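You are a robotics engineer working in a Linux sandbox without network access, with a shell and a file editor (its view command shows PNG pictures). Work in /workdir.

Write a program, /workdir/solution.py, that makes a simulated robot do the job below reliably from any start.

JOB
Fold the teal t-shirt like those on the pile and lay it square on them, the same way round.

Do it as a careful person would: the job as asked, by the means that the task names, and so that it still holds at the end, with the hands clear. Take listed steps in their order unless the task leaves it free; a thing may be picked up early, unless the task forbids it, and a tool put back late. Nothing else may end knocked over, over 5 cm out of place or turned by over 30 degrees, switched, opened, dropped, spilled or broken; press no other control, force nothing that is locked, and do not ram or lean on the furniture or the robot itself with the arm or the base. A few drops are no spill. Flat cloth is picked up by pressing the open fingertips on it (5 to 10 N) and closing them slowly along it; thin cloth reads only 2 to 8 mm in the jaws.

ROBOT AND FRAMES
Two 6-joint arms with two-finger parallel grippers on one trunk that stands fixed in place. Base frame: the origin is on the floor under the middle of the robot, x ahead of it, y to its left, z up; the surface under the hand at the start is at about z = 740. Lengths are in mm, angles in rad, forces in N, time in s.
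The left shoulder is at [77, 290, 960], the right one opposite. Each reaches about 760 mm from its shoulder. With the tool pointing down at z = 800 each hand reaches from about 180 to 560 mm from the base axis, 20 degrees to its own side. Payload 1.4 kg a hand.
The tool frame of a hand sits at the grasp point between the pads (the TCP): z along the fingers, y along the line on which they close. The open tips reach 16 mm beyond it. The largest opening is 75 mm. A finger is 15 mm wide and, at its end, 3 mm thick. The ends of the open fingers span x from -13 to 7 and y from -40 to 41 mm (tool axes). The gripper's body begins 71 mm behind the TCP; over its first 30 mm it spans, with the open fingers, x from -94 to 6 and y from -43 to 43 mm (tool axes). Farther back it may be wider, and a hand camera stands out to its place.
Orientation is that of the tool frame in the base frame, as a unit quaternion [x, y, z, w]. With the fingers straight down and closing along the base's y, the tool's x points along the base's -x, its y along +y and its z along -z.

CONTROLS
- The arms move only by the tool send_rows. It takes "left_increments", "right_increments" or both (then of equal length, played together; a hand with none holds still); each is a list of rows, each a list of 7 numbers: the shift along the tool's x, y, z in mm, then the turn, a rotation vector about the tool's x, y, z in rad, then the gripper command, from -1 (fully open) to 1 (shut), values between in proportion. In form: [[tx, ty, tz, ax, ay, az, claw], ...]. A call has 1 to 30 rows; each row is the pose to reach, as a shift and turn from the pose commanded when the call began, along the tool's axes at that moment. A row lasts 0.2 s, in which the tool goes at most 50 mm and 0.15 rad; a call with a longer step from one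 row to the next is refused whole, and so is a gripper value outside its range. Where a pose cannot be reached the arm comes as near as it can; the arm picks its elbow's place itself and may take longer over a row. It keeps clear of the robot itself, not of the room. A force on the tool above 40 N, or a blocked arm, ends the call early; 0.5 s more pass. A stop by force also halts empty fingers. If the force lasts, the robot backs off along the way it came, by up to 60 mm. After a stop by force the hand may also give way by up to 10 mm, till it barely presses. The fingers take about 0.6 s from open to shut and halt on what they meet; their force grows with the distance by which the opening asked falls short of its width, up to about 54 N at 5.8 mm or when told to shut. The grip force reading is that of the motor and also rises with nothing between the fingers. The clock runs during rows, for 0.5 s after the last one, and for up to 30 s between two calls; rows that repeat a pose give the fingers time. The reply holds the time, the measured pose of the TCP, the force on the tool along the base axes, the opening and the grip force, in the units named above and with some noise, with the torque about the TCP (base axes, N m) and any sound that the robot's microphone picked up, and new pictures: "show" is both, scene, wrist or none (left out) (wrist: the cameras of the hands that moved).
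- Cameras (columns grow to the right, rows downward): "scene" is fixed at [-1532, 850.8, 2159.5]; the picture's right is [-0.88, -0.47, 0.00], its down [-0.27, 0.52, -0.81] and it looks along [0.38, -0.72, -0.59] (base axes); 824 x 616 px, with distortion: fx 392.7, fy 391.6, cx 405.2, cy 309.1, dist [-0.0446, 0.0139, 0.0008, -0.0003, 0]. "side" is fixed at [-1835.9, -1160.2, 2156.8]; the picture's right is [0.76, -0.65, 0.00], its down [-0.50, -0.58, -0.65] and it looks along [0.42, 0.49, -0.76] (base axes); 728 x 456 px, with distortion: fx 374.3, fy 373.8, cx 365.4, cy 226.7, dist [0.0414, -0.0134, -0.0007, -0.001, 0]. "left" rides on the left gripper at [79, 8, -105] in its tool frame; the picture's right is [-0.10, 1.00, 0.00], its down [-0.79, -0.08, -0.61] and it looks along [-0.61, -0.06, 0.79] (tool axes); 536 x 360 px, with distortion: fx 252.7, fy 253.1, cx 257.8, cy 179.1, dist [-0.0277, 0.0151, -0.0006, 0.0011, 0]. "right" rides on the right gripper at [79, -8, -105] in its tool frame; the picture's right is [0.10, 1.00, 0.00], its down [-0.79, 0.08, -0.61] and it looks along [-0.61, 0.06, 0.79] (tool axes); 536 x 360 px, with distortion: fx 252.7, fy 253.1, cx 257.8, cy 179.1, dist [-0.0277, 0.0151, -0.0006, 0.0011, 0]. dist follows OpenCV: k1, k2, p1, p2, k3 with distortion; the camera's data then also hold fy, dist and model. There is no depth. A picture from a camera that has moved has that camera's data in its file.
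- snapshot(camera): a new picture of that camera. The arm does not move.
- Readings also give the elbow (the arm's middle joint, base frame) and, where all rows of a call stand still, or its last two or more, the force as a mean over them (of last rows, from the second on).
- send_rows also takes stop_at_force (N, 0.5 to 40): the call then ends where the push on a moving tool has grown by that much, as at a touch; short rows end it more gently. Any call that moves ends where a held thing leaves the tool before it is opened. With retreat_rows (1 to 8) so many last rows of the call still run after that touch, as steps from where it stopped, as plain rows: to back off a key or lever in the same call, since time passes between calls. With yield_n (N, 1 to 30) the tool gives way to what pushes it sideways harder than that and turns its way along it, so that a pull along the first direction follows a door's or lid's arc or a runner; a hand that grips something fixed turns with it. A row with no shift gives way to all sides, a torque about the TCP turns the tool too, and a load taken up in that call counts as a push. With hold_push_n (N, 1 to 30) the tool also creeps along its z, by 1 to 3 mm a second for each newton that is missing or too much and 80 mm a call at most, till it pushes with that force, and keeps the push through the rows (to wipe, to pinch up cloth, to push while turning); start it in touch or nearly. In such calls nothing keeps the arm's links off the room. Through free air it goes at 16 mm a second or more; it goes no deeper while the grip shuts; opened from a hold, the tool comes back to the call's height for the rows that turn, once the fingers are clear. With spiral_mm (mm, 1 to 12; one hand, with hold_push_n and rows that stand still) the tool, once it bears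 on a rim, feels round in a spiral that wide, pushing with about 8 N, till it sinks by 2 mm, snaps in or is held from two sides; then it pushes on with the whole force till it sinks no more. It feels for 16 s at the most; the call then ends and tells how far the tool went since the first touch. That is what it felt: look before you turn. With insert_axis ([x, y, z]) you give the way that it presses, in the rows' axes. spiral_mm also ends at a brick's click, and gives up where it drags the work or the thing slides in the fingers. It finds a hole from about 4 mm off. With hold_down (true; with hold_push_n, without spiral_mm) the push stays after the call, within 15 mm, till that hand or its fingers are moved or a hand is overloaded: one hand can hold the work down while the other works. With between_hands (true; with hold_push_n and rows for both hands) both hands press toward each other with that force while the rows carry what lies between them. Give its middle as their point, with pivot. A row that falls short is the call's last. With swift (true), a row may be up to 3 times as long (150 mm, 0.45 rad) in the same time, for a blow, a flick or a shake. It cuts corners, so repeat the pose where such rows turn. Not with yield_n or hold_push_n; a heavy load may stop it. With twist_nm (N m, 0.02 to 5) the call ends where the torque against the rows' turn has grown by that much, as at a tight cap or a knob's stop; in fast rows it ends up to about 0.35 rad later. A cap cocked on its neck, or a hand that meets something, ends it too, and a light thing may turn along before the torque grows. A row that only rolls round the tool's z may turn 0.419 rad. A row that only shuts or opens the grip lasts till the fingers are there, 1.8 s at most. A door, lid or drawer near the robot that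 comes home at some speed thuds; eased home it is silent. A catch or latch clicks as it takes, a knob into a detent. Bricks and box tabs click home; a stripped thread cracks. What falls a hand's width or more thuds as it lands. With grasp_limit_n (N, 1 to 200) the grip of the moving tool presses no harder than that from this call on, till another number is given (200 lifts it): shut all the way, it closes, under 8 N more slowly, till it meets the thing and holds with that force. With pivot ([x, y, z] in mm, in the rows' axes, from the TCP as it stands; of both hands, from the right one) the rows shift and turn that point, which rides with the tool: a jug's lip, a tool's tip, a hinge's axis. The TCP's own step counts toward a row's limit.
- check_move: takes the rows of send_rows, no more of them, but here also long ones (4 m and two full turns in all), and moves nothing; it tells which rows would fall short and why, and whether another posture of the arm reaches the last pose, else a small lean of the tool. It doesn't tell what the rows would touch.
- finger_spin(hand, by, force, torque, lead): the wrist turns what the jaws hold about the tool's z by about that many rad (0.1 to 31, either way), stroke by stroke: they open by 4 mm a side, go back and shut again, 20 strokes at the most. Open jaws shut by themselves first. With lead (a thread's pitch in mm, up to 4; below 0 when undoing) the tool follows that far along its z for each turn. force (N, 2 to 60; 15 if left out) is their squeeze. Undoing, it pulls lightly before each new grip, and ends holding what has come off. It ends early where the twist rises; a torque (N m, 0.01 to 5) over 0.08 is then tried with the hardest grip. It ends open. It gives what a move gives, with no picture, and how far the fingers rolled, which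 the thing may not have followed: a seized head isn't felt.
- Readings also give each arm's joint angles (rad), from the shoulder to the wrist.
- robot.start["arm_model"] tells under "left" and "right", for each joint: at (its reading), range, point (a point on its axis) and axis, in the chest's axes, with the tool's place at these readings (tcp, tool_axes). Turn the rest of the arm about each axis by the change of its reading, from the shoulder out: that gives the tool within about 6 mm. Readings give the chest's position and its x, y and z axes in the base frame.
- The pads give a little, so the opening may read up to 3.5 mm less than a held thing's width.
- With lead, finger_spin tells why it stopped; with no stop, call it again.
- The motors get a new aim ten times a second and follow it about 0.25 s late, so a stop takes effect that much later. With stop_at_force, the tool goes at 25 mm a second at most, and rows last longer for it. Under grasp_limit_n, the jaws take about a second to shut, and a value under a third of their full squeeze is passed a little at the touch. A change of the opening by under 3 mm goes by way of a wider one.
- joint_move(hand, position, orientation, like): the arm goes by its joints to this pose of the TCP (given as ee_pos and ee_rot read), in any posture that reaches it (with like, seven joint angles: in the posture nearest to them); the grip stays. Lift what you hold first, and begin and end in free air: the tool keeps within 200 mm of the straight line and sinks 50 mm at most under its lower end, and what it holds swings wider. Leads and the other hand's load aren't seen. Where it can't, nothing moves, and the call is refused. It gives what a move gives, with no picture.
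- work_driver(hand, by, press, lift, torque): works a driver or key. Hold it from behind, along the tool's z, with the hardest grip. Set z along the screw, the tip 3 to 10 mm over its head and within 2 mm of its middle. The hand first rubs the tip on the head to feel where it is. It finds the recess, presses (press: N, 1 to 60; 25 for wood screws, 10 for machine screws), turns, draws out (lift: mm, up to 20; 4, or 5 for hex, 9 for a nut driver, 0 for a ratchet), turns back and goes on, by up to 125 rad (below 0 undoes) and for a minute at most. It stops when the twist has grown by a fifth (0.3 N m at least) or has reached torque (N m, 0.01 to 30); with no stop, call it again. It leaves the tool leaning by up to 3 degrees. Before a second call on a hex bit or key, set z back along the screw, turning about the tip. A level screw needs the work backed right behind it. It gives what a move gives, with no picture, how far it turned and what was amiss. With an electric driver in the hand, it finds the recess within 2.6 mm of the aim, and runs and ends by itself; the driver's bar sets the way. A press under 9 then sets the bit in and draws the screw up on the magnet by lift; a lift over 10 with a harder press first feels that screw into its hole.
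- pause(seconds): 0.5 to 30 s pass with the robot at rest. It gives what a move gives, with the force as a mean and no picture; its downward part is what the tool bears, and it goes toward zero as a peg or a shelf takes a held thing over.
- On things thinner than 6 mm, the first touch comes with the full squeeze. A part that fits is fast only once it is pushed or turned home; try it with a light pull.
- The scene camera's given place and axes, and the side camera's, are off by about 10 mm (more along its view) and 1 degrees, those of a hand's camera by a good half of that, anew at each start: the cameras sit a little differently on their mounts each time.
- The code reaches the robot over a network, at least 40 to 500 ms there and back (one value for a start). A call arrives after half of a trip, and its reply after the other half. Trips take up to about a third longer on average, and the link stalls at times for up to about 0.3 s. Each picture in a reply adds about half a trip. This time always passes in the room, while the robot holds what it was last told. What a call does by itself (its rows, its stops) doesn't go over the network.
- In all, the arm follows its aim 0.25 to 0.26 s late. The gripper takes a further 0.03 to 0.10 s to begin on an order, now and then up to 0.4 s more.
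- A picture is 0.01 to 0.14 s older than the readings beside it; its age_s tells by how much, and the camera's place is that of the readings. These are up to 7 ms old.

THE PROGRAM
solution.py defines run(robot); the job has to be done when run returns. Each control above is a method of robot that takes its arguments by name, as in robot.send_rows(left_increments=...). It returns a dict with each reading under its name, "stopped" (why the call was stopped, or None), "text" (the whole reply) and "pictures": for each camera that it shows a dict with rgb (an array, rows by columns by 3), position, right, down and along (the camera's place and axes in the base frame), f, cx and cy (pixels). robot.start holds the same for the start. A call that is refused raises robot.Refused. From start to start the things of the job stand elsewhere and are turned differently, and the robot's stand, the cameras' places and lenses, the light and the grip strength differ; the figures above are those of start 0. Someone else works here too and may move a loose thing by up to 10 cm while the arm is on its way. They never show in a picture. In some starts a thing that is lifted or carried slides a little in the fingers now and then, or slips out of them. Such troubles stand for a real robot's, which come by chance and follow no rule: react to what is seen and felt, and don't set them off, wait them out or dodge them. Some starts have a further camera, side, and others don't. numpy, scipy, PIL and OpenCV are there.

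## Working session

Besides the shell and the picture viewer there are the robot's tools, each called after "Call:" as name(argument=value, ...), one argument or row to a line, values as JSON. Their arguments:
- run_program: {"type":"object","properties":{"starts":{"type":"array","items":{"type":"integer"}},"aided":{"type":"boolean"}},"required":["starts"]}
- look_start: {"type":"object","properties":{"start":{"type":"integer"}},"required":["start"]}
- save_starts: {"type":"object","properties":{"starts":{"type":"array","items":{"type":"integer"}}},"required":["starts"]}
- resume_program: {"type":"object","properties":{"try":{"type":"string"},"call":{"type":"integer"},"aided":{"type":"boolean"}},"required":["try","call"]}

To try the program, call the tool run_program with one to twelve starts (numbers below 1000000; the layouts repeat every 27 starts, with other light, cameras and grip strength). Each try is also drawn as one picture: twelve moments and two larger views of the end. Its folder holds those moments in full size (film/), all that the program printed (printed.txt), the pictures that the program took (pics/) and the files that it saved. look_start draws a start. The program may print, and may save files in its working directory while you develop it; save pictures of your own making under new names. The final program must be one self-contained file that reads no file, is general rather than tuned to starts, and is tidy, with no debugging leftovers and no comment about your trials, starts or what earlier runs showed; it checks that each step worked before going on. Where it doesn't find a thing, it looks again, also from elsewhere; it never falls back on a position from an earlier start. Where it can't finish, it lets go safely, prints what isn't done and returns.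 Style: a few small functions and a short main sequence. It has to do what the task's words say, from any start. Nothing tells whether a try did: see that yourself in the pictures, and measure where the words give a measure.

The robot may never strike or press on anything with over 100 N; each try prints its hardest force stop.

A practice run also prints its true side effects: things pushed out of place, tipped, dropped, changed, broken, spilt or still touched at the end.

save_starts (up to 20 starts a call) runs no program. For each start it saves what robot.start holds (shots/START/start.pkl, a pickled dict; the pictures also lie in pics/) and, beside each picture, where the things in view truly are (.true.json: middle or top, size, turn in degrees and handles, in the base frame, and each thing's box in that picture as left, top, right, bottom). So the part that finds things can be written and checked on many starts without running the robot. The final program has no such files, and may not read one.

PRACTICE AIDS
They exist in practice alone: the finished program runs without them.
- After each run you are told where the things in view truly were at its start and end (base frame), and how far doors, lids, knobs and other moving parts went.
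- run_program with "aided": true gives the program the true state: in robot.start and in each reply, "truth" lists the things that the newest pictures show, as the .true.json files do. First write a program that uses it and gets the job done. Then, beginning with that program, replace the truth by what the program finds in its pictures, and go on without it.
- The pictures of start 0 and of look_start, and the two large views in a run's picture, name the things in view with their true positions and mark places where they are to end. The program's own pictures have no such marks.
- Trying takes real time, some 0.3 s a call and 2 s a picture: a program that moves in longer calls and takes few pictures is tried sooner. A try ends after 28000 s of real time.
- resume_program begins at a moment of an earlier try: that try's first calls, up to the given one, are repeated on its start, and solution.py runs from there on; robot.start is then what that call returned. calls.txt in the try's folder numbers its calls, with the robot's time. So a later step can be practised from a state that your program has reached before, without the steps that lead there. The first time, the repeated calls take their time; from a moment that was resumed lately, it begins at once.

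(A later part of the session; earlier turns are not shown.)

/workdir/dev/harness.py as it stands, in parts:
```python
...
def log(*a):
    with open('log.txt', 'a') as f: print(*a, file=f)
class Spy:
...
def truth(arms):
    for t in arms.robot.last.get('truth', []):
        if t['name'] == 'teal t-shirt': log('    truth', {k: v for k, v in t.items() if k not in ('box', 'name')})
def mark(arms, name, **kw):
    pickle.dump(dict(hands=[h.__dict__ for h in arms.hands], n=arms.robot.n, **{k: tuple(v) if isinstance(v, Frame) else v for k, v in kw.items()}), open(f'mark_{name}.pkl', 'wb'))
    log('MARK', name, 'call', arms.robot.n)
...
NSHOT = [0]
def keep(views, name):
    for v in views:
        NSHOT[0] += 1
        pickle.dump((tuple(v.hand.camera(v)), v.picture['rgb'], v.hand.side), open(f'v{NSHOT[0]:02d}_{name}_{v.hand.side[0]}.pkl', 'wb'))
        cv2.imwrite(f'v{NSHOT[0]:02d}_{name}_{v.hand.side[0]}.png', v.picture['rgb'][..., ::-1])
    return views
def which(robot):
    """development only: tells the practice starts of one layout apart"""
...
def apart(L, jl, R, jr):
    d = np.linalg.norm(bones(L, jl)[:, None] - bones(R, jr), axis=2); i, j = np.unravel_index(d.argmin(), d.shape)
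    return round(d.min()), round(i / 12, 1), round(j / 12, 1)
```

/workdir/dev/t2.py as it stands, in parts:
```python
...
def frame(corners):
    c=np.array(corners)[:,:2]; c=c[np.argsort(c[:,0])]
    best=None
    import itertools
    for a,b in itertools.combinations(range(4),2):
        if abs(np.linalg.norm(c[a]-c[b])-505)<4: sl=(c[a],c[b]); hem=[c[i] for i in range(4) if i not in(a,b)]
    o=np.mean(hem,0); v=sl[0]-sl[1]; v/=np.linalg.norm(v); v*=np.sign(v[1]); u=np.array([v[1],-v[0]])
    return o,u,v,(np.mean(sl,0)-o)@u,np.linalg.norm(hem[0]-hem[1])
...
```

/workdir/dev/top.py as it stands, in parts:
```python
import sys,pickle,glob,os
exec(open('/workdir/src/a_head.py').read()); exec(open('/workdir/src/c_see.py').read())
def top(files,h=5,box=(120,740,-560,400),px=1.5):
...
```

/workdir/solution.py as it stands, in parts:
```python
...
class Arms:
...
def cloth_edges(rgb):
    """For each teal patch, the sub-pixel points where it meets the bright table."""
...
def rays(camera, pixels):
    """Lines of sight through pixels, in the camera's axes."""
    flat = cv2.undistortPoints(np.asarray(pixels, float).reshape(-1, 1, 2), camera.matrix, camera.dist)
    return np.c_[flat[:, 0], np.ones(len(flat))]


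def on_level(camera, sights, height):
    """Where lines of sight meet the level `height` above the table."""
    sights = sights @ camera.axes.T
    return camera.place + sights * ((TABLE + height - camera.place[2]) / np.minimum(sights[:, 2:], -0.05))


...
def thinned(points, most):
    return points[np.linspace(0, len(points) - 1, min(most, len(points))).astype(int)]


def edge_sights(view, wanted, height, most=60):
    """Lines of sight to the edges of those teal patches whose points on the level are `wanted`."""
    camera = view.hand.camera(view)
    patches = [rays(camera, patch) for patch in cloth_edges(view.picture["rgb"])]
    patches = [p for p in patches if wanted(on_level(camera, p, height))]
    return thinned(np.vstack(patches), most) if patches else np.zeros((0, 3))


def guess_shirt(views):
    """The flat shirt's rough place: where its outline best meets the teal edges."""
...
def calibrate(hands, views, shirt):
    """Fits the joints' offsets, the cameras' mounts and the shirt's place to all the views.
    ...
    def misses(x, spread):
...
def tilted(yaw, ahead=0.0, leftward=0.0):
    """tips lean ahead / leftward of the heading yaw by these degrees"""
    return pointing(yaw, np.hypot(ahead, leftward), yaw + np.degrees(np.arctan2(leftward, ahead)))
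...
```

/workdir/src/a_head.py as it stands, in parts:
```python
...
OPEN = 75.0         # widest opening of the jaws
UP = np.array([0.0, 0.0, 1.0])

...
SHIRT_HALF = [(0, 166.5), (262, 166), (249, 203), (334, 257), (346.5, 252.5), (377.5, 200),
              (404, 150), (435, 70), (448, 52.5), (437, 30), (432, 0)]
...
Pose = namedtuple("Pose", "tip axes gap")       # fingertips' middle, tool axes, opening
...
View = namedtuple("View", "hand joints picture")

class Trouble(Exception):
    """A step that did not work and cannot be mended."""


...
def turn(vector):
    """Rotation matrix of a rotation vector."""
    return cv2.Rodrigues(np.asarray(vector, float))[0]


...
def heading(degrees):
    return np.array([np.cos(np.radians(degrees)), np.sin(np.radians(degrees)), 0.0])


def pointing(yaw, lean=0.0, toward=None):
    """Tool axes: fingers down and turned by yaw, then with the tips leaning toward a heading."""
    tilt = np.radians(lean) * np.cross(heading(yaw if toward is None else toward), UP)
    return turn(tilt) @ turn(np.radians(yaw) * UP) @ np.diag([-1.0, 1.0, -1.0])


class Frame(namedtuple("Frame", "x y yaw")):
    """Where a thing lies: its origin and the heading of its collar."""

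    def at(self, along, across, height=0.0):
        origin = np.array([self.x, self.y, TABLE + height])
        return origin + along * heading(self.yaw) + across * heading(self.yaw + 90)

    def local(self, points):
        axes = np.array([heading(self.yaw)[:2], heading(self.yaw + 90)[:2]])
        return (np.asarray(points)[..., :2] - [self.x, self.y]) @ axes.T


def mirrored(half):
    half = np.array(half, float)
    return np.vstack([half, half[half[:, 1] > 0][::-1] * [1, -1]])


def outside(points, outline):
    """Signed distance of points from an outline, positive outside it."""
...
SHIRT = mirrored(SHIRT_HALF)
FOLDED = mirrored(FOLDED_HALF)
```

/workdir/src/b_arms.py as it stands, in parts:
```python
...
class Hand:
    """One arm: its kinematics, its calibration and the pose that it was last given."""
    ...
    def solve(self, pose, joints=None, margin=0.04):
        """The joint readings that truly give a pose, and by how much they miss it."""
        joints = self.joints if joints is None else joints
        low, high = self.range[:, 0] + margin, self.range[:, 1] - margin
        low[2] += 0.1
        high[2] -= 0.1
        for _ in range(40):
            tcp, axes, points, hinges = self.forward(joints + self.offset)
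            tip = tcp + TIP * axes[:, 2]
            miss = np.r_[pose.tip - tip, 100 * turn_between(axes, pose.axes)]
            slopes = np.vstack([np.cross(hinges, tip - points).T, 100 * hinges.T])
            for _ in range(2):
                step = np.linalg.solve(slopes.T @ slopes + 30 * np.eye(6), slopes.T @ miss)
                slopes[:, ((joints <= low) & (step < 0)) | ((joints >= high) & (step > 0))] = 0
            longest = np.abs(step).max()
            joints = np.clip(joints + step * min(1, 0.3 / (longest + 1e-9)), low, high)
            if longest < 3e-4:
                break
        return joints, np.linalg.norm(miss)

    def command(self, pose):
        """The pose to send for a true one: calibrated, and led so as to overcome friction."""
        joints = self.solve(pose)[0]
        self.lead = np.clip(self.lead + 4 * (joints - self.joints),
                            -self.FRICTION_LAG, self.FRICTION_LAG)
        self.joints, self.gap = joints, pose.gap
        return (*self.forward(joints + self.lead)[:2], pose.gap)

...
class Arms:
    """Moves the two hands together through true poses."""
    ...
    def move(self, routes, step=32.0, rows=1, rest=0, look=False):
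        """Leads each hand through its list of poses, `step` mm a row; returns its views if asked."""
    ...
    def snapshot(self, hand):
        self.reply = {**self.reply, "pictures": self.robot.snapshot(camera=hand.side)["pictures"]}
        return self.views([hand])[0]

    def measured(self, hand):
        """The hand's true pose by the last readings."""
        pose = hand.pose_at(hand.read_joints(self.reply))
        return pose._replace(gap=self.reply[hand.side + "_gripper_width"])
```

View /workdir/dev/s.png

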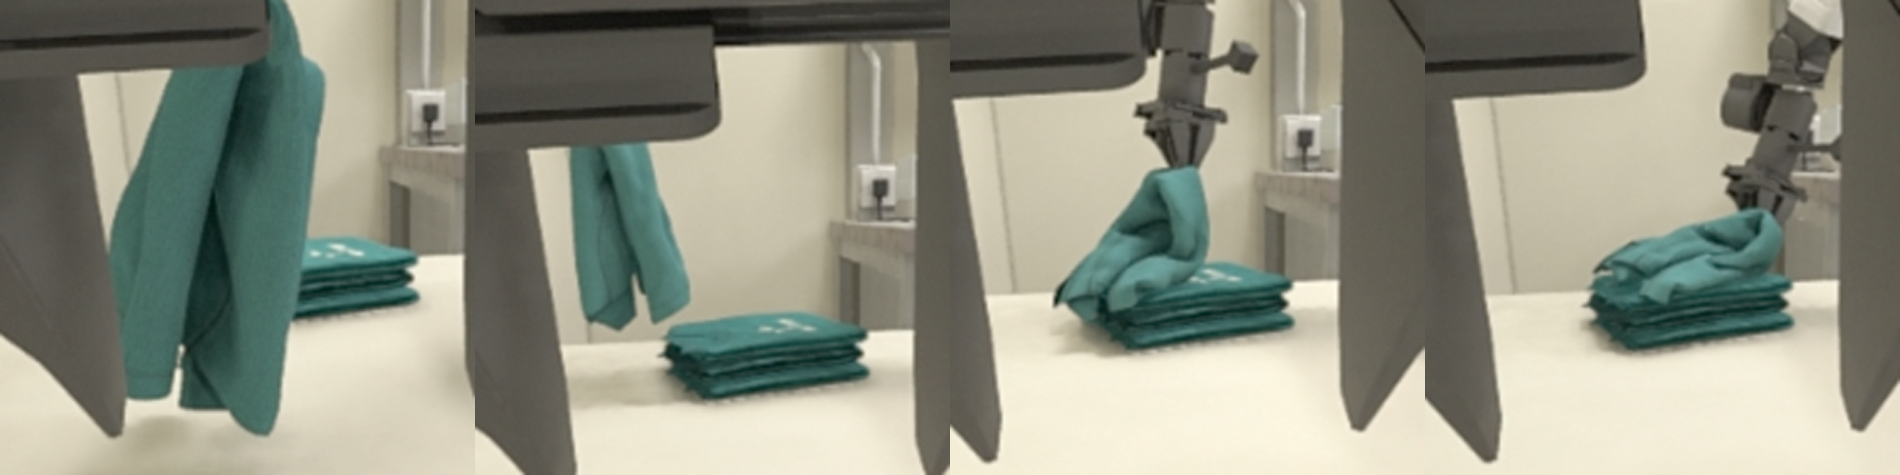

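```bash
cd /workdir; cat dev/geo.py; python3 - <<'E'
import pickle,numpy as np,json,glob
s=pickle.load(open('shots/0/start.pkl','rb'))
print(np.round(s['arm_model']['right']['range'],2).tolist())
for k in range(27):
    T={}
    for f in glob.glob(f'shots/{k}/**/*.true.json',recursive=True):
        j=json.load(open(f))
        for t in (j if isinstance(j,list) else j.get('things',[])):
            T.setdefault(t['name'],[]).append(t)
    sh=T['teal t-shirt'][0]; c=np.array(sh['corners'])
    p=max(T.get('folded teal t-shirt',[{}]),key=lambda t:(t.get('centre') or t.get('middle') or [0,0,0])[2])
    if k==0: print(sh,p)
    print(k,c[:,:2].round().tolist(),{a:b for a,b in p.items() if a in('centre','middle','turn','yaw','turned','yaw_deg')})
E
```

```text
import pickle,sys
for f in ('a_head','b_arms','c_see'): exec(open(f'/workdir/src/{f}.py').read())
exec(open('/workdir/dev/x2.py').read())
np.set_printoptions(precision=0,suppress=True,linewidth=200)
st=pickle.load(open('/workdir/shots/0/start.pkl','rb'))
L,R=Hand(st,'left'),Hand(st,'right')
if __name__=='__main__':
  for h,tip,ax in ((L,(254,-116,755),tilted(0,-9)),(R,(558,-190,800),tilted(0,10)),(R,(255,168,787),tilted(0,-10)),(L,(546,236,792),tilted(0,8))):
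    p=within_reach(h,np.array(tip,float),ax,0); j,e=h.solve(p,h.zero)
    print(h.side,tip,np.degrees(j)); print(h.forward(j)[2].T)
  print(st['arm_model']['left'])
[[-2.58, 3.02], [-1.54, 2.06], [0.0, 0.0], [0.03, 3.05], [-1.54, 1.54], [0.03, 3.11], [-2.06, 2.06]]
{'name': 'teal t-shirt', 'centre': [437.0, 44.0, 742.0], 'corners': [[523.0, -219.0, 743.0], [579.0, 282.0, 743.0], [225.0, 235.0, 742.0], [189.0, -96.0, 742.0]], 'top_z': 749.0, 'box': [472, 79, 540, 114]} {'name': 'folded teal t-shirt', 'centre': [410.0, -393.0, 792.0], 'size': [189.0, 229.0, 21.0], 'yaw': -72.0, 'tilt': 0, 'foot_top_z': [782.0, 802.0], 'box': [540, 111, 576, 135]}
0 [[523.0, -219.0], [579.0, 282.0], [225.0, 235.0], [189.0, -96.0]] {'centre': [410.0, -393.0, 792.0], 'yaw': -72.0}
1 [[259.0, -128.0], [607.0, -205.0], [594.0, 299.0], [250.0, 204.0]] {'centre': [388.0, -379.0, 792.0], 'yaw': -70.0}
2 [[505.0, -245.0], [561.0, 256.0], [208.0, 209.0], [170.0, -121.0]] {'centre': [397.0, -470.0, 792.0], 'yaw': -84.0}
3 [[275.0, -79.0], [628.0, -129.0], [576.0, 373.0], [241.0, 252.0]] {'centre': [469.0, -346.0, 792.0], 'yaw': -104.0}
4 [[528.0, -224.0], [558.0, 280.0], [207.0, 214.0], [187.0, -118.0]] {'centre': [352.0, -377.0, 792.0], 'yaw': -86.0}
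5 [[214.0, -105.0], [559.0, -195.0], [565.0, 310.0], [217.0, 228.0]] {'centre': [376.0, -410.0, 792.0], 'yaw': -116.0}
6 [[190.0, -118.0], [540.0, -185.0], [513.0, 319.0], [172.0, 215.0]] {'centre': [343.0, -413.0, 792.0], 'yaw': -111.0}
7 [[232.0, -115.0], [582.0, -185.0], [558.0, 320.0], [216.0, 218.0]] {'centre': [353.0, -419.0, 792.0], 'yaw': -72.0}
8 [[200.0, -145.0], [549.0, -216.0], [528.0, 288.0], [186.0, 188.0]] {'centre': [325.0, -420.0, 792.0], 'yaw': -100.0}
9 [[588.0, -159.0], [603.0, 346.0], [255.0, 270.0], [245.0, -63.0]] {'centre': [460.0, -330.0, 792.0], 'yaw': -86.0}
10 [[209.0, -80.0], [557.0, -159.0], [547.0, 346.0], [202.0, 253.0]] {'centre': [339.0, -372.0, 792.0], 'yaw': -114.0}
11 [[535.0, -179.0], [555.0, 325.0], [206.0, 253.0], [192.0, -79.0]] {'centre': [371.0, -405.0, 792.0], 'yaw': -89.0}
12 [[276.0, -157.0], [630.0, -128.0], [472.0, 351.0], [170.0, 159.0]] {'centre': [417.0, -407.0, 792.0], 'yaw': -85.0}
13 [[222.0, -141.0], [578.0, -169.0], [497.0, 329.0], [169.0, 188.0]] {'centre': [365.0, -415.0, 792.0], 'yaw': -122.0}
14 [[525.0, -197.0], [556.0, 306.0], [205.0, 242.0], [185.0, -91.0]] {'centre': [383.0, -398.0, 792.0], 'yaw': -92.0}
15 [[537.0, -223.0], [574.0, 281.0], [222.0, 220.0], [198.0, -112.0]] {'centre': [309.0, -431.0, 792.0], 'yaw': -82.0}
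16 [[268.0, -49.0], [617.0, -127.0], [605.0, 378.0], [261.0, 284.0]] {'centre': [393.0, -320.0, 792.0], 'yaw': -102.0}
17 [[228.0, -122.0], [578.0, -190.0], [553.0, 314.0], [212.0, 211.0]] {'centre': [381.0, -382.0, 792.0], 'yaw': -66.0}
18 [[177.0, -132.0], [525.0, -211.0], [516.0, 293.0], [172.0, 201.0]] {'centre': [326.0, -399.0, 792.0], 'yaw': -102.0}
19 [[271.0, -106.0], [627.0, -77.0], [467.0, 402.0], [165.0, 210.0]] {'centre': [294.0, -314.0, 792.0], 'yaw': -103.0}
20 [[525.0, -194.0], [666.0, 290.0], [309.0, 305.0], [216.0, -15.0]] {'centre': [453.0, -431.0, 792.0], 'yaw': -68.0}
21 [[253.0, -200.0], [607.0, -246.0], [549.0, 255.0], [215.0, 130.0]] {'centre': [451.0, -473.0, 792.0], 'yaw': -107.0}
22 [[537.0, -216.0], [559.0, 288.0], [209.0, 217.0], [195.0, -116.0]] {'centre': [420.0, -397.0, 792.0], 'yaw': -63.0}
23 [[244.0, -80.0], [600.0, -94.0], [499.0, 400.0], [177.0, 247.0]] {'centre': [281.0, -313.0, 792.0], 'yaw': -93.0}
24 [[577.0, -106.0], [644.0, 394.0], [290.0, 355.0], [246.0, 25.0]] {'centre': [452.0, -328.0, 792.0], 'yaw': -66.0}
25 [[212.0, -146.0], [559.0, -230.0], [557.0, 275.0], [211.0, 187.0]] {'centre': [356.0, -409.0, 792.0], 'yaw': -95.0}
26 [[536.0, -114.0], [669.0, 373.0], [313.0, 382.0], [225.0, 61.0]] {'centre': [382.0, -325.0, 792.0], 'yaw': -91.0}
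```

```bash
cd /workdir; python3 - <<'E'
s=open('src/a_head.py').read()
s=s.replace('''class Trouble(Exception):
    """A step that did not work and cannot be mended."""
''','''class Trouble(Exception):
    """A step that did not work."""
''')
s=s.replace('''class Frame(namedtuple''','''def tilted(yaw, ahead=0.0, leftward=0.0, roll=0.0):
    """Tool axes with the tips leaning ahead and to the left of a heading, rolled anticlockwise."""
    toward = yaw + np.degrees(np.arctan2(leftward, ahead))
    return pointing(yaw + roll, np.hypot(ahead, leftward), toward)


def raised(pose, by, gap=None):
    return Pose(pose.tip + by * UP, pose.axes, pose.gap if gap is None else gap)


class Frame(namedtuple''')
open('src/a_head.py','w').write(s)
s=open('src/b_arms.py').read()
s=s.replace('''    def command(self, pose):''','''    def reaching(self, tip, axes, gap, hinge=None):
        """A pose at this point, leaning about the hinge no more than it must to be within reach."""
        if hinge is None:
            hinge = np.cross(tip - self.points[0], UP)
        for lean in np.radians(np.arange(0, 66, 3)):
            pose = Pose(np.array(tip, float), turn(lean * hinge / np.linalg.norm(hinge)) @ axes, gap)
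            joints, miss = self.solve(pose, self.zero, 0.1)
            if miss < 1 and joints[2] > 0.55:
                return pose
        raise Trouble(f"the {self.side} hand does not reach {np.round(tip)}")

    def command(self, pose):''')
s=s.replace('''    def measured(self, hand):''','''    def other(self, hand):
        return self.right if hand is self.left else self.left

    def push(self, hand):
        return self.reply[hand.side + "_wrist_force"][2]

    def holds(self, hand):
        return self.reply[hand.side + "_gripper_width"] > 0.8

    def measured(self, hand):''')
open('src/b_arms.py','w').write(s)
E
cat > src/d_find.py <<'E'


def edge_points(views, height):
    """The teal edges of the views, put on the level `height` above the table."""
    points = [np.zeros((0, 3))]
    for view in views:
        camera = view.hand.camera(view)
        points += [on_level(camera, rays(camera, p), height) for p in cloth_edges(view.picture["rgb"])]
    return np.vstack(points)


def fitted(misses, guess, spreads=(20, 3)):
    """Robust least squares from coarse to fine; returns the values and their misses."""
    for spread in spreads:
        fit = least_squares(misses, guess, loss="cauchy", f_scale=spread, max_nfev=25)
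        guess = fit.x
    return fit.x, np.abs(fit.fun)


def fit_outline(points, outline, frame):
    place, miss = fitted(lambda x: outside(Frame(*x).local(points), outline), frame)
    return Frame(*place[:2], (place[2] + 180) % 360 - 180), miss


def edge_shift(view, frame, outline, spot, height):
    """By how much the cloth's edges round a spot lie off where they are thought to be."""
    points = edge_points([view], height)
    points = thinned(points[np.linalg.norm(points - spot, axis=1) < 110], 120)
    if len(points) >= 30:
        shift, miss = fitted(lambda x: np.r_[outside(frame.local(points[:, :2] - x), outline), 0.3 * x],
                             [0.0, 0.0])
        if np.median(miss) < 5 and np.linalg.norm(shift) < 30:
            return np.r_[shift, 0]
    raise Trouble("the cloth's edge is not under the hand")


def survey(arms):
    """Looks at the flat shirt from several sides, calibrates the arms on it and returns its frame."""
    views = []
    for x, y, yaw, lean in ((330, 150, 0, 0), (390, 240, 45, 0), (420, 270, 90, 10)):
        views += arms.move({h: [Pose(np.array([x, h.sign * y + 40, 935.0]), pointing(-h.sign * yaw, lean), OPEN)]
                            for h in arms.hands}, rest=2, look=True)
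    shirt, miss = calibrate(arms.hands, views, guess_shirt(views))
    return shirt


def overview(arms, frame, along=220):
    """One view of the shirt from each side."""
    return arms.move({h: [h.reaching(frame.at(along - h.sign * 40, h.sign * 175, 190),
                                     pointing(frame.yaw - h.sign * 90), OPEN)]
                      for h in arms.hands}, rest=2, look=True)


def own_side_points(views, frame, height):
    """Edge points of the shirt, from each view those on the side that faces its camera."""
    kept = []
    for view in views:
        points = edge_points([view], height)
        along, across = frame.local(points).T * [[1], [view.hand.sign]]
        kept.append(points[(across > -15) & (across < 300) & (along > -70) & (along < 520)])
    return np.vstack(kept)


def find_flat(arms, shirt, sides):
    """The shirt's frame by the sides (1 left, -1 right) that still lie spread out."""
    points = own_side_points(overview(arms, shirt), shirt, 3)
    points = points[np.isin(np.sign(shirt.local(points)[:, 1]), sides)]
    shirt, miss = fit_outline(thinned(points, 200), SHIRT, shirt)
    return shirt


def strip_outline(width, start=0.0):
    """The shirt with its sides folded in, from `start` to the collar."""
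    return mirrored([(start, width / 2), (422, width / 2)] + SHIRT_HALF[-4:])


def find_strip(arms, strip, start):
    """The frame, width and near end of the shirt once its sides are folded in."""
    points = thinned(own_side_points(overview(arms, strip, 220 + start / 3), strip, 6), 300)
    x, miss = fitted(lambda x: outside(Frame(*x[:3]).local(points), strip_outline(*x[3:])), [*strip, 189, start])
    return Frame(*x[:3]), x[3], x[4]


def find_pile(arms):
    hand, near = arms.right, np.array([380.0, -400.0])
    pose = hand.reaching(np.array([380, -480, 990.0]), pointing(90), OPEN)
    for _ in range(2):
        view = arms.move({hand: [pose]}, rest=2, look=True)[0]
        sights = edge_sights(view, lambda p: np.linalg.norm(p.mean(0)[:2] - near) < 200, 48, 150)
        points = on_level(hand.camera(view), sights, 48)
        middle = (points.min(0) + points.max(0)) / 2
        pile, miss = min((fit_outline(points, FOLDED, Frame(*middle[:2], yaw)) for yaw in range(0, 360, 45)),
                         key=lambda fit: np.log1p((fit[1] / 3) ** 2).sum())
        near = np.array(pile[:2])
        pose = hand.reaching(pile.at(-5, 5, 225), tilted(pile.yaw, 0, -20, 90), OPEN)
    return pile
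E
cat > src/e_fold.py <<'E'


# ---------------------------------------------------------------- handling the cloth

def press(arms, poses, force=7.0):
    """Lowers the fingertips till they bear on the table; returns how deep each hand is aimed."""
    depth = {hand: 2.0 for hand in poses}
    for _ in range(6):
        arms.move({h: [raised(poses[h], -depth[h])] for h in poses}, step=14, rest=1)
        lacking = {h: force - arms.push(h) for h in poses if force - arms.push(h) > 2}
        if not lacking:
            return depth
        for hand in lacking:
            depth[hand] += min(lacking[hand] + 1, 7)
    raise Trouble("the fingers did not find the table")


def take_edge(arms, grips, frame, outline, span=45.0, bite=36.0, height=3.0):
    """Pinches the cloth across its edge: one finger comes down beside it, the other on it.

    `grips` gives each hand's pose at the edge and the way into the cloth. Returns by how much
    each hand found the edge shifted."""
    shift = {hand: 0.0 for hand in grips}

    def at(hand, gap, inside):
        pose, inward = grips[hand]
        slope = abs(pose.axes[2, 1])
        way = inward * np.sqrt(1 - slope ** 2) + slope * UP
        return Pose(pose.tip + shift[hand] + inside * inward + gap / 2 * way, pose.axes, gap)

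    views = arms.move({h: [raised(at(h, span, -9), 40 + height)] for h in grips}, rest=2, look=True)
    shift.update({v.hand: edge_shift(v, frame, outline, grips[v.hand][0].tip, height) for v in views})
    arms.move({h: [raised(at(h, span, -9), 20)] for h in grips})
    depth = press(arms, {h: at(h, span, -9) for h in grips})
    arms.move({h: [raised(at(h, 0, bite), -depth[h])] for h in grips}, rows=6, rest=1)
    check_grips(arms, grips)
    return shift


def check_grips(arms, hands):
    if not all(arms.holds(hand) for hand in hands):
        raise Trouble("the cloth is not in the fingers")


def draw_out(arms, shirt):
    """Slides the shirt away from the trunk by its shoulders, to make room at the hem."""
    way = np.array([WORK_X + 4 - shirt.x, 0, 0])
    ends = {h: h.reaching(shirt.at(385, h.sign * 120) + way, pointing(0), 20) for h in arms.hands}
    spots = {h: pose._replace(tip=pose.tip - way) for h, pose in ends.items()}
    arms.move({h: [raised(spots[h], 70), raised(spots[h], 22)] for h in spots})
    depth = press(arms, spots)
    arms.move({h: [raised(ends[h], -depth[h])] for h in ends}, step=12, rest=1)
    arms.move({h: [raised(ends[h], 15), raised(ends[h], 60)] for h in ends})
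    return shirt._replace(x=WORK_X)


def fold_side(arms, shirt, goal, near, line):
    """Draws the shirt to `goal` and folds the side of the hand `near` in, `line` mm from its middle.

    That hand takes the cuff; the other reaches across for the hem's corner."""
    far, side = arms.other(near), near.sign
    along = {near: 330, far: 28 + max(0, 208 - shirt.at(28, side * 150)[0])}
    edge = {near: 254.5, far: 166}
    shift = {near: 0.0, far: 0.0}

    def at(hand, frame, across, height, lean=0.0, roll=0.0):
        tip = frame.at(along[hand], side * across, height) + shift[hand]
        back = np.interp(tip[0], [205, 255], [-16, -9]) if hand is far else 0
        return hand.reaching(tip, tilted(frame.yaw, back, side * lean, side * roll), 0)

    def swung(hand, frame, angle):
        radius, share = edge[hand] - 30 - line, angle / 180
        across, height = line + radius * heading(angle)[0], 8 + 0.8 * radius * heading(angle)[1] + 10 * share
        return at(hand, frame, across, height, *((36, 0) if hand is far else (0, 10 - 35 * share)))

    hem, cuff = at(far, shirt, edge[far], 0, -6), at(near, shirt, edge[near], 0, -6, 10)
    arms.move({near: [Pose(np.array([430, side * 400, 920.0]), pointing(0), 45)],
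               far: [Pose(np.array([310, hem.tip[1] - side * 70, 820.0]), hem.axes, 45)]})
    shift.update(take_edge(arms, {far: (hem, heading(shirt.yaw - side * 90))}, shirt, SHIRT))
    arms.move({far: [raised(far.pose, 18), at(far, shirt, edge[far] - 38, 14, 36)]})
    arms.move({near: [raised(cuff, 150, 45)]})
    shift.update(take_edge(arms, {near: (cuff, heading(shirt.yaw - side * 80))}, shirt, SHIRT))
    partway = Frame(*(0.7 * np.array(shirt) + 0.3 * np.array(goal)))
    arms.move({h: [swung(h, shirt, 12), swung(h, partway, 26), swung(h, goal, 26)] for h in along}, step=20)
    check_grips(arms, along)
    arms.move({h: [swung(h, goal, a) for a in (50, 70, 90, 110, 125, 140, 155, 170, 180)] for h in along}, step=25)
    check_grips(arms, along)
    arms.move({h: [raised(h.pose, 3, 24)] for h in along}, rows=3)
    arms.move({near: [raised(near.pose, 45), Pose(goal.at(290, side * 150, 150), pointing(0, 15), OPEN)],
               far: [far.pose._replace(tip=far.pose.tip - 50 * far.pose.axes[:, 2]),
                     Pose(np.array([320, -side * 170, 860.0]), pointing(0), OPEN)]})


def fold_in_half(arms, strip, width, hem):
    """Takes the hem in both hands and lays it just short of the collar."""
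    def at(hand, along, height):
        return hand.reaching(strip.at(along, hand.sign * 62, height),
                             tilted(strip.yaw, 0, -hand.sign * 28, -hand.sign * 90), 0)

    def swung(hand, angle):
        radius = (418 - hem) / 2 - 30
        return at(hand, hem + 30 + radius * (1 - heading(angle)[0]),
                  10 + 0.75 * radius * heading(angle)[1] + 24 * angle / 180)

    grips = {h: (at(h, hem, 0), heading(strip.yaw)) for h in arms.hands}
    arms.move({h: [Pose(pose.tip + [70, h.sign * 20, 90], pose.axes, 45)] for h, (pose, _) in grips.items()})
    take_edge(arms, grips, strip, strip_outline(width, hem), height=6)
    arms.move({h: [swung(h, a) for a in (5, 20, 40, 60, 80, 100, 120, 140, 160, 170, 180)] for h in grips}, step=28)
    check_grips(arms, grips)
    arms.move({h: [raised(h.pose, 3, 24)] for h in grips}, rows=3)
    arms.move({h: [h.pose._replace(tip=h.pose.tip + 12 * heading(strip.yaw) + 45 * UP)] for h in grips})
E
sed -i 's/^UP = np.array/WORK_X = 228.0      # the hem lies this far ahead while the shirt is folded\nUP = np.array/' src/a_head.py
cat > dev/hooks.py <<'E'
import sys
def brief(x):
    if isinstance(x, dict): return {getattr(k, 'side', k)[0]: brief(v) for k, v in x.items()}
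    if isinstance(x, Frame): return str(np.array(x))
    if isinstance(x, tuple): return [brief(v) for v in x]
    if isinstance(x, np.ndarray): return str(x) if x.size < 7 else 'miss' + str(np.percentile(x, [50, 90, 100]))
    return round(float(x), 1) if isinstance(x, (float, np.floating)) else x
def traced(name):
    f = globals()[name]
    def g(*a, **k):
        log('>', name)
        r = f(*a, **k); log('<', name, brief(r))
        if name.startswith(('find', 'survey')): truth(a[0])
        return r
    globals()[name] = g
LAST = {}
_fitted = fitted
def fitted(*a, **k):
    r = _fitted(*a, **k)
    if sys._getframe(2).f_code.co_name != '<genexpr>': log('    fit', sys._getframe(1).f_code.co_name, brief(r))
    return r
_views = Arms.views
def views_(self, hands):
    n = sys._getframe(2).f_code.co_name
    if n == 'overview': n = sys._getframe(3).f_code.co_name
    return keep(_views(self, hands), n)
Arms.views = views_
_move = Arms.move
def move_(self, routes, **k):
    try: return _move(self, routes, **k)
    finally:
        a = apart(self.left, self.left.joints, self.right, self.right.joints)
        log('      ', sys._getframe(1).f_code.co_name, *[f"{h.side[0]} aim {h.pose.tip} err {self.measured(h).tip - h.pose.tip}" for h in routes], *(['apart', a[0], float(a[1]), float(a[2])] if a[0] < 200 else []))
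Arms.move = move_
def views_(self, hands):
    k = 2 + (sys._getframe(2).f_code.co_name == 'move_')
    k += sys._getframe(k).f_code.co_name == 'overview'
    return keep(_views(self, hands), sys._getframe(k).f_code.co_name)
Arms.views = views_
_overview = overview
def profile(views, frame):
    for v in views:
        s = v.hand.sign; p = frame.local(edge_points([v], 6)); p = p[(p[:, 1] * s > 30) & (p[:, 1] * s < 290)]
        log('    edge', v.hand.side, np.array([np.max(s * p[np.abs(p[:, 0] - u) < 10, 1], initial=0) for u in range(15, 440, 35)]).round())
def overview(arms, frame, *a):
    LAST['views'] = _overview(arms, frame, *a); return LAST['views']
for n in ('survey', 'find_flat', 'find_strip', 'find_pile', 'press', 'take_edge', 'draw_out', 'fold_side', 'fold_in_half'):
    if n in globals(): traced(n)
E
sed -i "s/k += sys._getframe(k).f_code.co_name == 'overview'/k += 2 * (sys._getframe(k).f_code.co_name == 'overview')/" dev/hooks.py
cat > dev/m3.py <<'E'
def watch(arms, name):
    NSHOT[0] += 1
    cv2.imwrite(f'v{NSHOT[0]:02d}_w{name}.png', arms.robot.snapshot(camera='left')['pictures']['left']['rgb'][::-1, ::-1, ::-1])
def carry(arms, pack, width, edge, pile, span=60, tilt=18, bite=20, path='far', lean_end=30, lift='over'):
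    R = arms.right; L = 448 - edge - 22
    def at(u, z, lean): return R.reaching(pack.at(edge + u, 0, z), tilted(pack.yaw, lean, 0, 90), 0, heading(pack.yaw - 90))
    grip = at(0, 0, tilt)
    arms.move({R: [raised(grip, 150, span)], arms.left: [Pose(np.array([430, 240, 900.]), pointing(-90, 48), OPEN)]})
    take_edge(arms, {R: (grip, heading(pack.yaw))}, pack, strip_outline(width, edge), span, bite, 12)
    if lift == 'over': arms.move({R: [at(bite + 5, 25, tilt), at(60, 100, tilt), at(100, 170, tilt / 2), at(90, L + 35, 0)]}, look=True)
    else: arms.move({R: [at(bite - 5, 25, tilt), at(0, 100, tilt), at(0, 170, tilt / 2), at(0, L + 35, 0)]}, look=True)
    watch(arms, 'lifted')
    def on_pile(a, H, lean, g=0):
        return R.reaching(pile.at(a, 0, 62 + H), tilted(pile.yaw, lean, 0, -90), g, heading(pile.yaw - 90))
    first = on_pile(185 if path == 'far' else 165, L + 10, 0); a = R.pose.tip
    route = [R.reaching(a + (first.tip - a) * [t, t, 0] + (first.tip - a) * UP * min(1, 3 * t) + [-60 * np.sin(np.pi * t), 0, 0], pointing(pack.yaw + 90 + t * (pile.yaw - pack.yaw - 180)), 0) for t in (.25, .5, .75)]
    arms.move({R: route[:2]}, look=True); watch(arms, 'side')
    arms.move({R: route[2:] + [first]}, look=True); watch(arms, 'above')
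    final = -92
    if path == 'far':
        arms.move({R: [on_pile(185, L - 45, 0), on_pile(120, L - 55, 0), on_pile(60, L - 75, 10)]}, step=22); watch(arms, 'mid')
        arms.move({R: [on_pile(0, 95, 20), on_pile(-45, 60, lean_end), on_pile(final + 14, 28, lean_end), on_pile(final, 15, lean_end)]}, step=18, look=True)
    else:
        arms.move({R: [on_pile(165, L - 25, 0), on_pile(90, L - 25, 0), on_pile(20, 0.87 * L - 10, 10)]}, step=22); watch(arms, 'mid')
        arms.move({R: [on_pile(-35, 0.65 * L, 20), on_pile(-70, 0.4 * L, lean_end), on_pile(final + 3, 35, lean_end), on_pile(final, 15, lean_end)]}, step=18, look=True)
    watch(arms, 'down')
    arms.move({R: [on_pile(final - 6, 17, lean_end, 30), on_pile(final - 22, 50, lean_end, 36), on_pile(final - 10, 130, 0, 36)]}, step=14)
    watch(arms, 'off')
    arms.move({R: [R.reaching(pile.at(0, -15, 260), tilted(pile.yaw, 0, 20, -90), OPEN)]}, rest=2, look=True); truth(arms)
VAR = {0: dict(), 27: dict(tilt=40, span=70), 54: dict(tilt=40, span=70, path='arc'), 81: dict(path='arc', lift='up'), 108: dict(tilt=10, span=75, bite=35),
       3: dict(tilt=30, span=70, lift='up'), 13: dict(), 18: dict(tilt=10, span=75, bite=35, path='arc'), 19: dict(), 21: dict(tilt=30, span=70), 24: dict(tilt=40, span=70, bite=35), 26: dict(path='arc')}
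def main(robot):
    k = which(robot); log(VAR.get(k))
    arms = Arms(Spy(robot))
    shirt = survey(arms)
    if shirt.x < WORK_X - 12: shirt = find_flat(arms, draw_out(arms, shirt), (1, -1))
    first = arms.right if shirt.y > 0 else arms.left
    goal = Frame(np.clip(shirt.x, WORK_X - 4, WORK_X + 4), 25 * first.sign, 0)
    fold_side(arms, shirt, goal, first, 88)
    shirt = find_flat(arms, goal, (-first.sign,)); profile(LAST['views'], shirt)
    fold_side(arms, shirt, shirt, arms.other(first), 90)
    strip, width, hem = find_strip(arms, shirt, 0); profile(LAST['views'], strip)
    fold_in_half(arms, strip, width, hem)
    pack, width, edge = find_strip(arms, strip, 220); profile(LAST['views'], pack)
    pile = find_pile(arms)
    mark(arms, 'pack', pack=pack, width=width, edge=edge, pile=pile)
    carry(arms, pack, width, edge, pile, **VAR.get(k, {}))
E
cat > dev/mk.sh <<'E'
#!/bin/bash
cd /workdir; cat src/[a-e]_*.py dev/harness.py dev/hooks.py "$@" > solution.py; python3 -m py_compile solution.py; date
E
dev/mk.sh dev/m3.py
cat > dev/dry.py <<'E'
# kinematic dry run of the motions on all layouts, with ideal perception
import pickle,sys,json,glob
src=''.join(open(f).read() for f in sorted(glob.glob('/workdir/src/[a-e]_*.py')))+open('/workdir/dev/harness.py').read()+''.join(open(f).read() for f in sys.argv[1:])
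exec(src)
st=pickle.load(open('/workdir/shots/0/start.pkl','rb'))
def layout(k):
    T={}
    for f in glob.glob(f'/workdir/shots/{k}/**/*.true.json',recursive=True):
        j=json.load(open(f))
        for t in (j if isinstance(j,list) else j.get('things',[])): T.setdefault(t['name'],[]).append(t)
    c=np.array(T['teal t-shirt'][0]['corners'])[:,:2]; h=c[np.argsort(c[:,0])[:2]]; h=h[np.argsort(h[:,1])]; d=h[1]-h[0]
    p=max(T['folded teal t-shirt'],key=lambda t:t['centre'][2])
    return Frame(*(h.mean(0)-[8,0]),np.degrees(np.arctan2(-d[0],d[1]))),Frame(p['centre'][0]-10,p['centre'][1],p['yaw']+90)
NOTES={}
def note(what,val,low=True):
    f=sys._getframe(2)
    while f.f_code.co_name in('move','<dictcomp>','command_','send'): f=f.f_back
    key=(what,f.f_code.co_name,f.f_lineno-0)
    NOTES[key]=(min if low else max)(NOTES.get(key,val),val)
_cmd=Hand.command
def command_(self,pose):
    j,e=self.solve(pose)
    if e>2: note('miss',round(e),False)
    r=_cmd(self,pose)
    a=apart(A.left,A.left.joints,A.right,A.right.joints)
    if a[0]<165 and min(a[1:])<5: note('apart',a[0])
    return r
Hand.command=command_
Arms.send=lambda self,paths,show:[setattr(h,'sent',p[-1][:2]) for h,p in paths.items()]
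Arms.views=lambda self,hands:[View(h,None,None) for h in hands]
Arms.push=lambda s,h:7; Arms.holds=lambda s,h:True
edge_shift=lambda *a:np.zeros(3)
watch=truth=log=mark=lambda *a,**k:None
profile=lambda *a:None; LAST={'views':None}
def find_flat(arms,s,sides): overview(arms,s); return s
def find_strip(arms,s,start): overview(arms,s,220+start/3); return s,188,start
def find_pile(arms):
    hand=arms.right; arms.move({hand:[hand.reaching(np.array([380,-480,990.0]),pointing(90),OPEN),hand.reaching(PILE.at(-5,5,225),tilted(PILE.yaw,0,-20,90),OPEN)]}); return PILE
def survey(arms):
    global A; A=arms
    for x, y, yaw, lean in ((330, 150, 0, 0), (390, 240, 45, 0), (420, 270, 90, 10)):
        arms.move({h: [Pose(np.array([x, h.sign * y + 40, 935.0]), pointing(-h.sign * yaw, lean), OPEN)] for h in arms.hands})
    return SH
class Rb: start=st
for k in range(27):
    SH,PILE=layout(k); NOTES.clear(); which=lambda r:k
    try: main(Rb); r=''
    except Trouble as t: r=t
    print(k,np.array(SH).round(),np.array(PILE).round(),r,' '.join(f'{a[0]}:{a[1]}:{a[2]}={v}' for a,v in NOTES.items()))
E
time python3 dev/dry.py dev/m3.py
```

```text
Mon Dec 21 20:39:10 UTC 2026
0 [199.  70.  -6.] [ 400. -393.   18.]  miss:fold_side:581=5 apart:fold_side:586=151 apart:fold_side:588=155 apart:fold_side:589=160
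1 [246.  38.   2.] [ 378. -379.   20.]  miss:fold_side:581=9 apart:fold_side:586=149 apart:fold_side:588=153 apart:fold_side:589=158 miss:fold_in_half:611=9 miss:overview:453=95 miss:carry:679=171
2 [181.  44.  -7.] [ 387. -470.    6.]  miss:fold_side:581=5 apart:fold_side:586=151 apart:fold_side:588=155 apart:fold_side:589=160
3 [250.  86.   6.] [ 459. -346.  -14.]  miss:fold_side:581=28 apart:fold_side:586=149 apart:fold_side:588=153 apart:fold_side:589=158 miss:fold_in_half:611=9 miss:overview:453=95 miss:carry:679=171
4 [189.  48.  -3.] [ 342. -377.    4.]  miss:fold_side:581=9 apart:fold_side:586=151 apart:fold_side:588=155 apart:fold_side:589=160
5 [208.  62.  -1.] [ 366. -410.  -26.] the right hand does not reach [ 283. -370.  817.] miss:fold_side:581=6 apart:fold_side:586=151 apart:fold_side:588=155 apart:fold_side:589=160
6 [173.  48.   3.] [ 333. -413.  -21.] the right hand does not reach [ 260. -385.  830.] miss:fold_side:581=8 apart:fold_side:586=151 apart:fold_side:588=155 apart:fold_side:589=160
7 [216.  52.   3.] [ 343. -419.   18.]  miss:fold_side:581=9 apart:fold_side:586=148 apart:fold_side:588=152 apart:fold_side:589=156 miss:fold_in_half:611=46
8 [185.  22.   2.] [ 315. -420.  -10.]  miss:fold_side:581=10 apart:fold_side:586=151 apart:fold_side:588=155 apart:fold_side:589=160
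9 [242. 104.  -2.] [ 450. -330.    4.]  miss:fold_side:581=7 apart:fold_side:586=149 apart:fold_side:588=153 apart:fold_side:589=158 miss:fold_in_half:611=9 miss:overview:453=95 miss:carry:679=171
10 [198.  86.   1.] [ 329. -372.  -24.] the right hand does not reach [ 258. -340.  830.] miss:fold_side:581=6 apart:fold_side:586=151 apart:fold_side:588=155 apart:fold_side:589=160
11 [191.  87.  -2.] [ 361. -405.    1.]  miss:fold_side:581=8 apart:fold_side:586=151 apart:fold_side:588=155 apart:fold_side:589=160
12 [215.   1.  19.] [ 407. -407.    5.]  miss:fold_side:581=23 apart:fold_side:586=151 apart:fold_side:588=155 apart:fold_side:589=160
13 [188.  24.   9.] [ 355. -415.  -32.] the right hand does not reach [ 289. -374.  830.] miss:fold_side:581=24 apart:fold_side:586=151 apart:fold_side:588=155 apart:fold_side:589=160
14 [187.  76.  -3.] [ 373. -398.   -2.]  miss:fold_side:581=10 miss:take_edge:535=2 apart:fold_side:586=151 apart:fold_side:588=155 apart:fold_side:589=160
15 [202.  54.  -4.] [ 299. -431.    8.]  miss:fold_side:581=8 apart:fold_side:586=151 apart:fold_side:588=155 apart:fold_side:589=160
16 [256. 118.   1.] [ 383. -320.  -12.] the right hand does not reach [ 307. -304.  830.] miss:fold_side:581=34 apart:fold_side:586=149 apart:fold_side:588=153 apart:fold_side:589=158 miss:fold_in_half:611=9 miss:overview:453=95 miss:carry:679=171
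17 [212.  44.   3.] [ 371. -382.   24.]  miss:fold_side:581=7 apart:fold_side:586=151 apart:fold_side:588=155 apart:fold_side:589=160
18 [166.  34.   1.] [ 316. -399.  -12.] the right hand does not reach [ 229. -380.  837.] miss:fold_side:581=7 apart:fold_side:586=151 apart:fold_side:588=155 apart:fold_side:589=160
19 [210.  52.  19.] [ 284. -314.  -13.] the right hand does not reach [ 240. -304.  862.] miss:fold_side:581=13 apart:fold_side:586=151 apart:fold_side:588=155 apart:fold_side:589=160
20 [254. 145. -16.] [ 443. -431.   22.] the right hand does not reach [ 436. -428.  965.] apart:fold_side:586=149 apart:fold_side:588=153 apart:fold_side:589=158 miss:fold_side:581=7 miss:fold_in_half:611=9 miss:overview:453=95
21 [226. -35.   7.] [ 441. -473.  -17.]  miss:fold_side:581=10 apart:fold_side:586=152 apart:fold_side:588=156 apart:fold_side:589=161 apart:take_edge:533=162 apart:press:509=159 apart:take_edge:535=158 apart:carry:681=159
22 [194.  50.  -2.] [ 410. -397.   27.] the right hand does not reach [ 403. -395.  965.] miss:fold_side:581=6 apart:fold_side:586=151 apart:fold_side:588=155 apart:fold_side:589=160
23 [202.  84.  12.] [ 271. -313.   -3.] the right hand does not reach [ 179. -308.  817.] miss:fold_side:581=17 apart:fold_side:586=151 apart:fold_side:588=155 apart:fold_side:589=160
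24 [260. 190.  -8.] [ 442. -328.   24.]  miss:fold_side:581=10 miss:take_edge:535=44 apart:fold_side:586=149 apart:fold_side:588=153 apart:fold_side:589=158 miss:fold_in_half:611=9 miss:overview:453=95 miss:carry:679=171
25 [204.  20.   0.] [ 346. -409.   -5.]  miss:fold_side:581=6 apart:fold_side:586=151 apart:fold_side:588=155 apart:fold_side:589=160
26 [261. 222. -15.] [ 372. -325.   -1.] the right hand does not reach [ 280. -323.  817.] miss:fold_side:581=7 apart:fold_side:586=149 apart:fold_side:588=153 apart:fold_side:589=158 miss:fold_in_half:611=9 miss:overview:453=95 miss:carry:679=171
real	6m9.069s
user	6m6.911s
sys	0m0.352s
```

```bash
cd /workdir; python3 - <<'E'
s=open('src/b_arms.py').read()
old=s[s.index("        if hinge is None:\n"):s.index('        raise Trouble(f"the {self.side} hand does not reach')]
new='''        leans = np.arange(0, 66, 3)
        if hinge is None:
            hinge = np.cross(tip - self.points[0], UP)
        else:
            leans = sorted([*leans, *-leans[1:]], key=abs)
        for lean in np.radians(leans):
            pose = Pose(np.array(tip, float), turn(lean * hinge / np.linalg.norm(hinge)) @ axes, gap)
            joints, miss = self.solve(pose, self.zero, 0.1)
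            if miss < 1 and joints[2] > 0.55:
                return pose
'''
s=s.replace(old,new)
open('src/b_arms.py','w').write(s)
s=open('dev/dry.py').read()
s=s.replace("for k in range(27):","import os\nfor k in eval(os.environ.get('K','range(27)')):")
s=s.replace("    if e>2: note('miss',round(e),False)\n","    if e>2: note('miss',round(e),False)\n    if e>4 and os.environ.get('V'): print('  ',self.side,pose.tip.round(),j.round(2).tolist(),round(e))\n")
open('dev/dry.py','w').write(s)
E
V=1 K=[1] python3 dev/dry.py dev/m3.py | cut -c1-200 | head -50
```

```text
   right [ 583. -207.  890.] [0.11, 1.09, 0.47, 1.32, 1.45, 0.27] 9
   left [562. 230. 890.] [0.08, 1.17, 0.3, 1.5, 1.46, 0.26] 7
   right [632. -87. 822.] [0.28, 1.33, 0.32, 1.11, 1.09, -1.25] 9
   left [568.  86. 868.] [0.38, 1.28, 0.17, 1.46, 1.3, -1.19] 5
   left [547. 102. 884.] [0.4, 1.25, 0.17, 1.5, 1.4, -1.11] 18
   left [527. 118. 899.] [0.42, 1.23, 0.17, 1.5, 1.5, -1.01] 43
   left [506. 134. 915.] [0.44, 1.21, 0.17, 1.5, 1.59, -0.93] 69
   left [485. 150. 930.] [0.45, 1.19, 0.17, 1.5, 1.67, -0.87] 95
   left [554. 126. 917.] [0.42, 1.19, 0.17, 1.5, 1.61, -0.86] 15
   left [543. 136. 915.] [0.38, 1.19, 0.17, 1.5, 1.55, -0.86] 29
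   left [531. 147. 914.] [0.35, 1.19, 0.17, 1.5, 1.48, -0.86] 44
   left [520. 157. 912.] [0.32, 1.19, 0.17, 1.5, 1.42, -0.86] 59
   left [509. 167. 911.] [0.28, 1.2, 0.17, 1.5, 1.35, -0.87] 73
   left [498. 178. 909.] [0.25, 1.21, 0.17, 1.5, 1.28, -0.87] 87
   left [486. 188. 908.] [0.21, 1.22, 0.17, 1.5, 1.21, -0.88] 102
   left [475. 198. 906.] [0.17, 1.23, 0.17, 1.5, 1.14, -0.88] 116
   left [464. 209. 905.] [0.13, 1.24, 0.17, 1.5, 1.07, -0.89] 130
   left [453. 219. 903.] [0.09, 1.26, 0.17, 1.5, 1.0, -0.9] 143
   left [441. 230. 902.] [0.05, 1.27, 0.17, 1.5, 0.93, -0.9] 157
   left [430. 240. 900.] [0.01, 1.29, 0.17, 1.5, 0.86, -0.91] 171
1 [246.  38.   2.] [ 378. -379.   20.]  miss:fold_side:584=9 apart:fold_side:589=149 apart:fold_side:591=153 apart:fold_side:592=158 miss:fold_in_half:614=9 miss:overview:456=95 miss:carry:682=171
```

```bash
cd /workdir; python3 - <<'E'
s=open('src/b_arms.py').read()
s=s.replace('''        low[2] += 0.1
        high[2] -= 0.1
''','''        low[2], high[2] = 0.48, high[2] - 0.1       # the elbow stays well bent
''')
s=s.replace("if longest < 3e-4:","if longest < 5e-4:")
open('src/b_arms.py','w').write(s)
s=open('src/e_fold.py').read()
s=s.replace("(0, 10 - 35 * share)","(-14 * share, 10 - 35 * share)")
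open('src/e_fold.py','w').write(s)
s=open('src/d_find.py').read()
s=s.replace("tilted(pile.yaw, 0, -20, 90), OPEN)","tilted(min(pile.yaw, 10), 0, -20, 90), OPEN)")
open('src/d_find.py','w').write(s)
s=open('dev/dry.py').read()
s=s.replace("tilted(PILE.yaw,0,-20,90)","tilted(min(PILE.yaw,10),0,-20,90)")
open('dev/dry.py','w').write(s)
s=open('dev/m3.py').read()
s=s.replace('''VAR = {''','''def carry_side(arms, pack, width, edge, pile, span=65, tilt=20, bite=25, lean_end=30):
    R = arms.right; L = width - 22; mid = (edge + 440) / 2
    def at(v, z, lean): return R.reaching(pack.at(mid, v - width / 2, z), tilted(pack.yaw, 0, lean), 0, heading(pack.yaw - 90))
    grip = at(0, 0, tilt)
    arms.move({R: [raised(grip, 150, span)], arms.left: [Pose(np.array([400, 200, 900.]), pointing(-90, 48), OPEN)]})
    take_edge(arms, {R: (grip, heading(pack.yaw + 90))}, pack, strip_outline(width, edge), span, bite, 10)
    arms.move({R: [at(bite + 5, 25, tilt), at(45, 100, tilt), at(50, 170, tilt / 2), at(20, L + 80, 0)]}, look=True)
    watch(arms, 'lifted')
    def on_pile(v, H, lean, g=0):
        return R.reaching(pile.at(-3, v, 62 + H), tilted(pile.yaw, 0, -lean), g, heading(pile.yaw - 90))
    arms.move({R: [on_pile(0, L + 35, -10), on_pile(-165, L + 25, 0)]}, look=True); watch(arms, 'above')
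    final = 75
    arms.move({R: [on_pile(-165, L - 45, 0), on_pile(-105, L - 50, 0), on_pile(-50, L - 65, 10)]}, step=22); watch(arms, 'mid')
    arms.move({R: [on_pile(0, 80, 20), on_pile(35, 52, lean_end), on_pile(final - 12, 28, lean_end), on_pile(final, 15, lean_end)]}, step=18, look=True)
    watch(arms, 'down')
    arms.move({R: [on_pile(final + 6, 17, lean_end, 30), on_pile(final + 22, 50, lean_end, 36), on_pile(final + 10, 130, 0, 36)]}, step=14)
    watch(arms, 'off')
    arms.move({R: [R.reaching(pile.at(0, -15, 260), tilted(pile.yaw, 0, 20, -60), OPEN, heading(pile.yaw - 90))]}, rest=2, look=True); truth(arms)
VAR = {''')
s=s[:s.index('VAR = {')]+'''VAR = {0: dict(), 27: dict(tilt=40, span=70), 54: dict(tilt=30, span=70, path='arc'), 81: dict(side=1), 108: dict(tilt=10, span=75, bite=35, lift='up'),
       3: dict(tilt=30, span=70, lift='up'), 13: dict(side=1, tilt=35), 18: dict(side=1, tilt=10, span=75, bite=35), 19: dict(side=1), 21: dict(tilt=30, span=70), 24: dict(tilt=40, span=70, bite=35), 26: dict(path='arc')}
'''+s[s.index('def main'):]
s=s.replace("    carry(arms, pack, width, edge, pile, **VAR.get(k, {}))","    var = dict(VAR.get(k, {}))\n    (carry_side if var.pop('side', 0) else carry)(arms, pack, width, edge, pile, **var)")
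s=s.replace("tilted(pile.yaw, 0, 20, -90), OPEN)]}","tilted(pile.yaw, 0, 20, -60), OPEN, heading(pile.yaw - 90))]}")
open('dev/m3.py','w').write(s)
E
(K=[0,3,13,18] python3 dev/dry.py dev/m3.py & K=[19,21,24,26] python3 dev/dry.py dev/m3.py; wait) | cut -c1-260
```

```text
19 [210.  52.  19.] [ 284. -314.  -13.]  miss:fold_side:583=25 miss:fold_in_half:613=3 miss:carry_side:707=52
21 [226. -35.   7.] [ 441. -473.  -17.]  miss:fold_side:583=23 miss:take_edge:537=2 apart:take_edge:535=162 apart:press:511=159 apart:take_edge:537=158 apart:carry:683=159
24 [260. 190.  -8.] [ 442. -328.   24.]  miss:fold_side:583=45 miss:take_edge:533=3 miss:take_edge:537=6 miss:fold_in_half:613=4
26 [261. 222. -15.] [ 372. -325.   -1.]  miss:fold_side:583=29 miss:fold_in_half:613=4
0 [199.  70.  -6.] [ 400. -393.   18.]  miss:fold_side:583=25 miss:fold_in_half:613=3
3 [250.  86.   6.] [ 459. -346.  -14.]  miss:fold_side:583=29 miss:take_edge:537=2 miss:fold_in_half:613=4
13 [188.  24.   9.] [ 355. -415.  -32.]  miss:fold_side:583=25 miss:fold_in_half:613=3 miss:carry_side:707=49
18 [166.  34.   1.] [ 316. -399.  -12.]  miss:fold_side:583=31 miss:fold_in_half:613=3 miss:carry_side:707=52
```

```bash
cd /workdir; dev/mk.sh dev/m3.py
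```

```text
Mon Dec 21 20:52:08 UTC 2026
```

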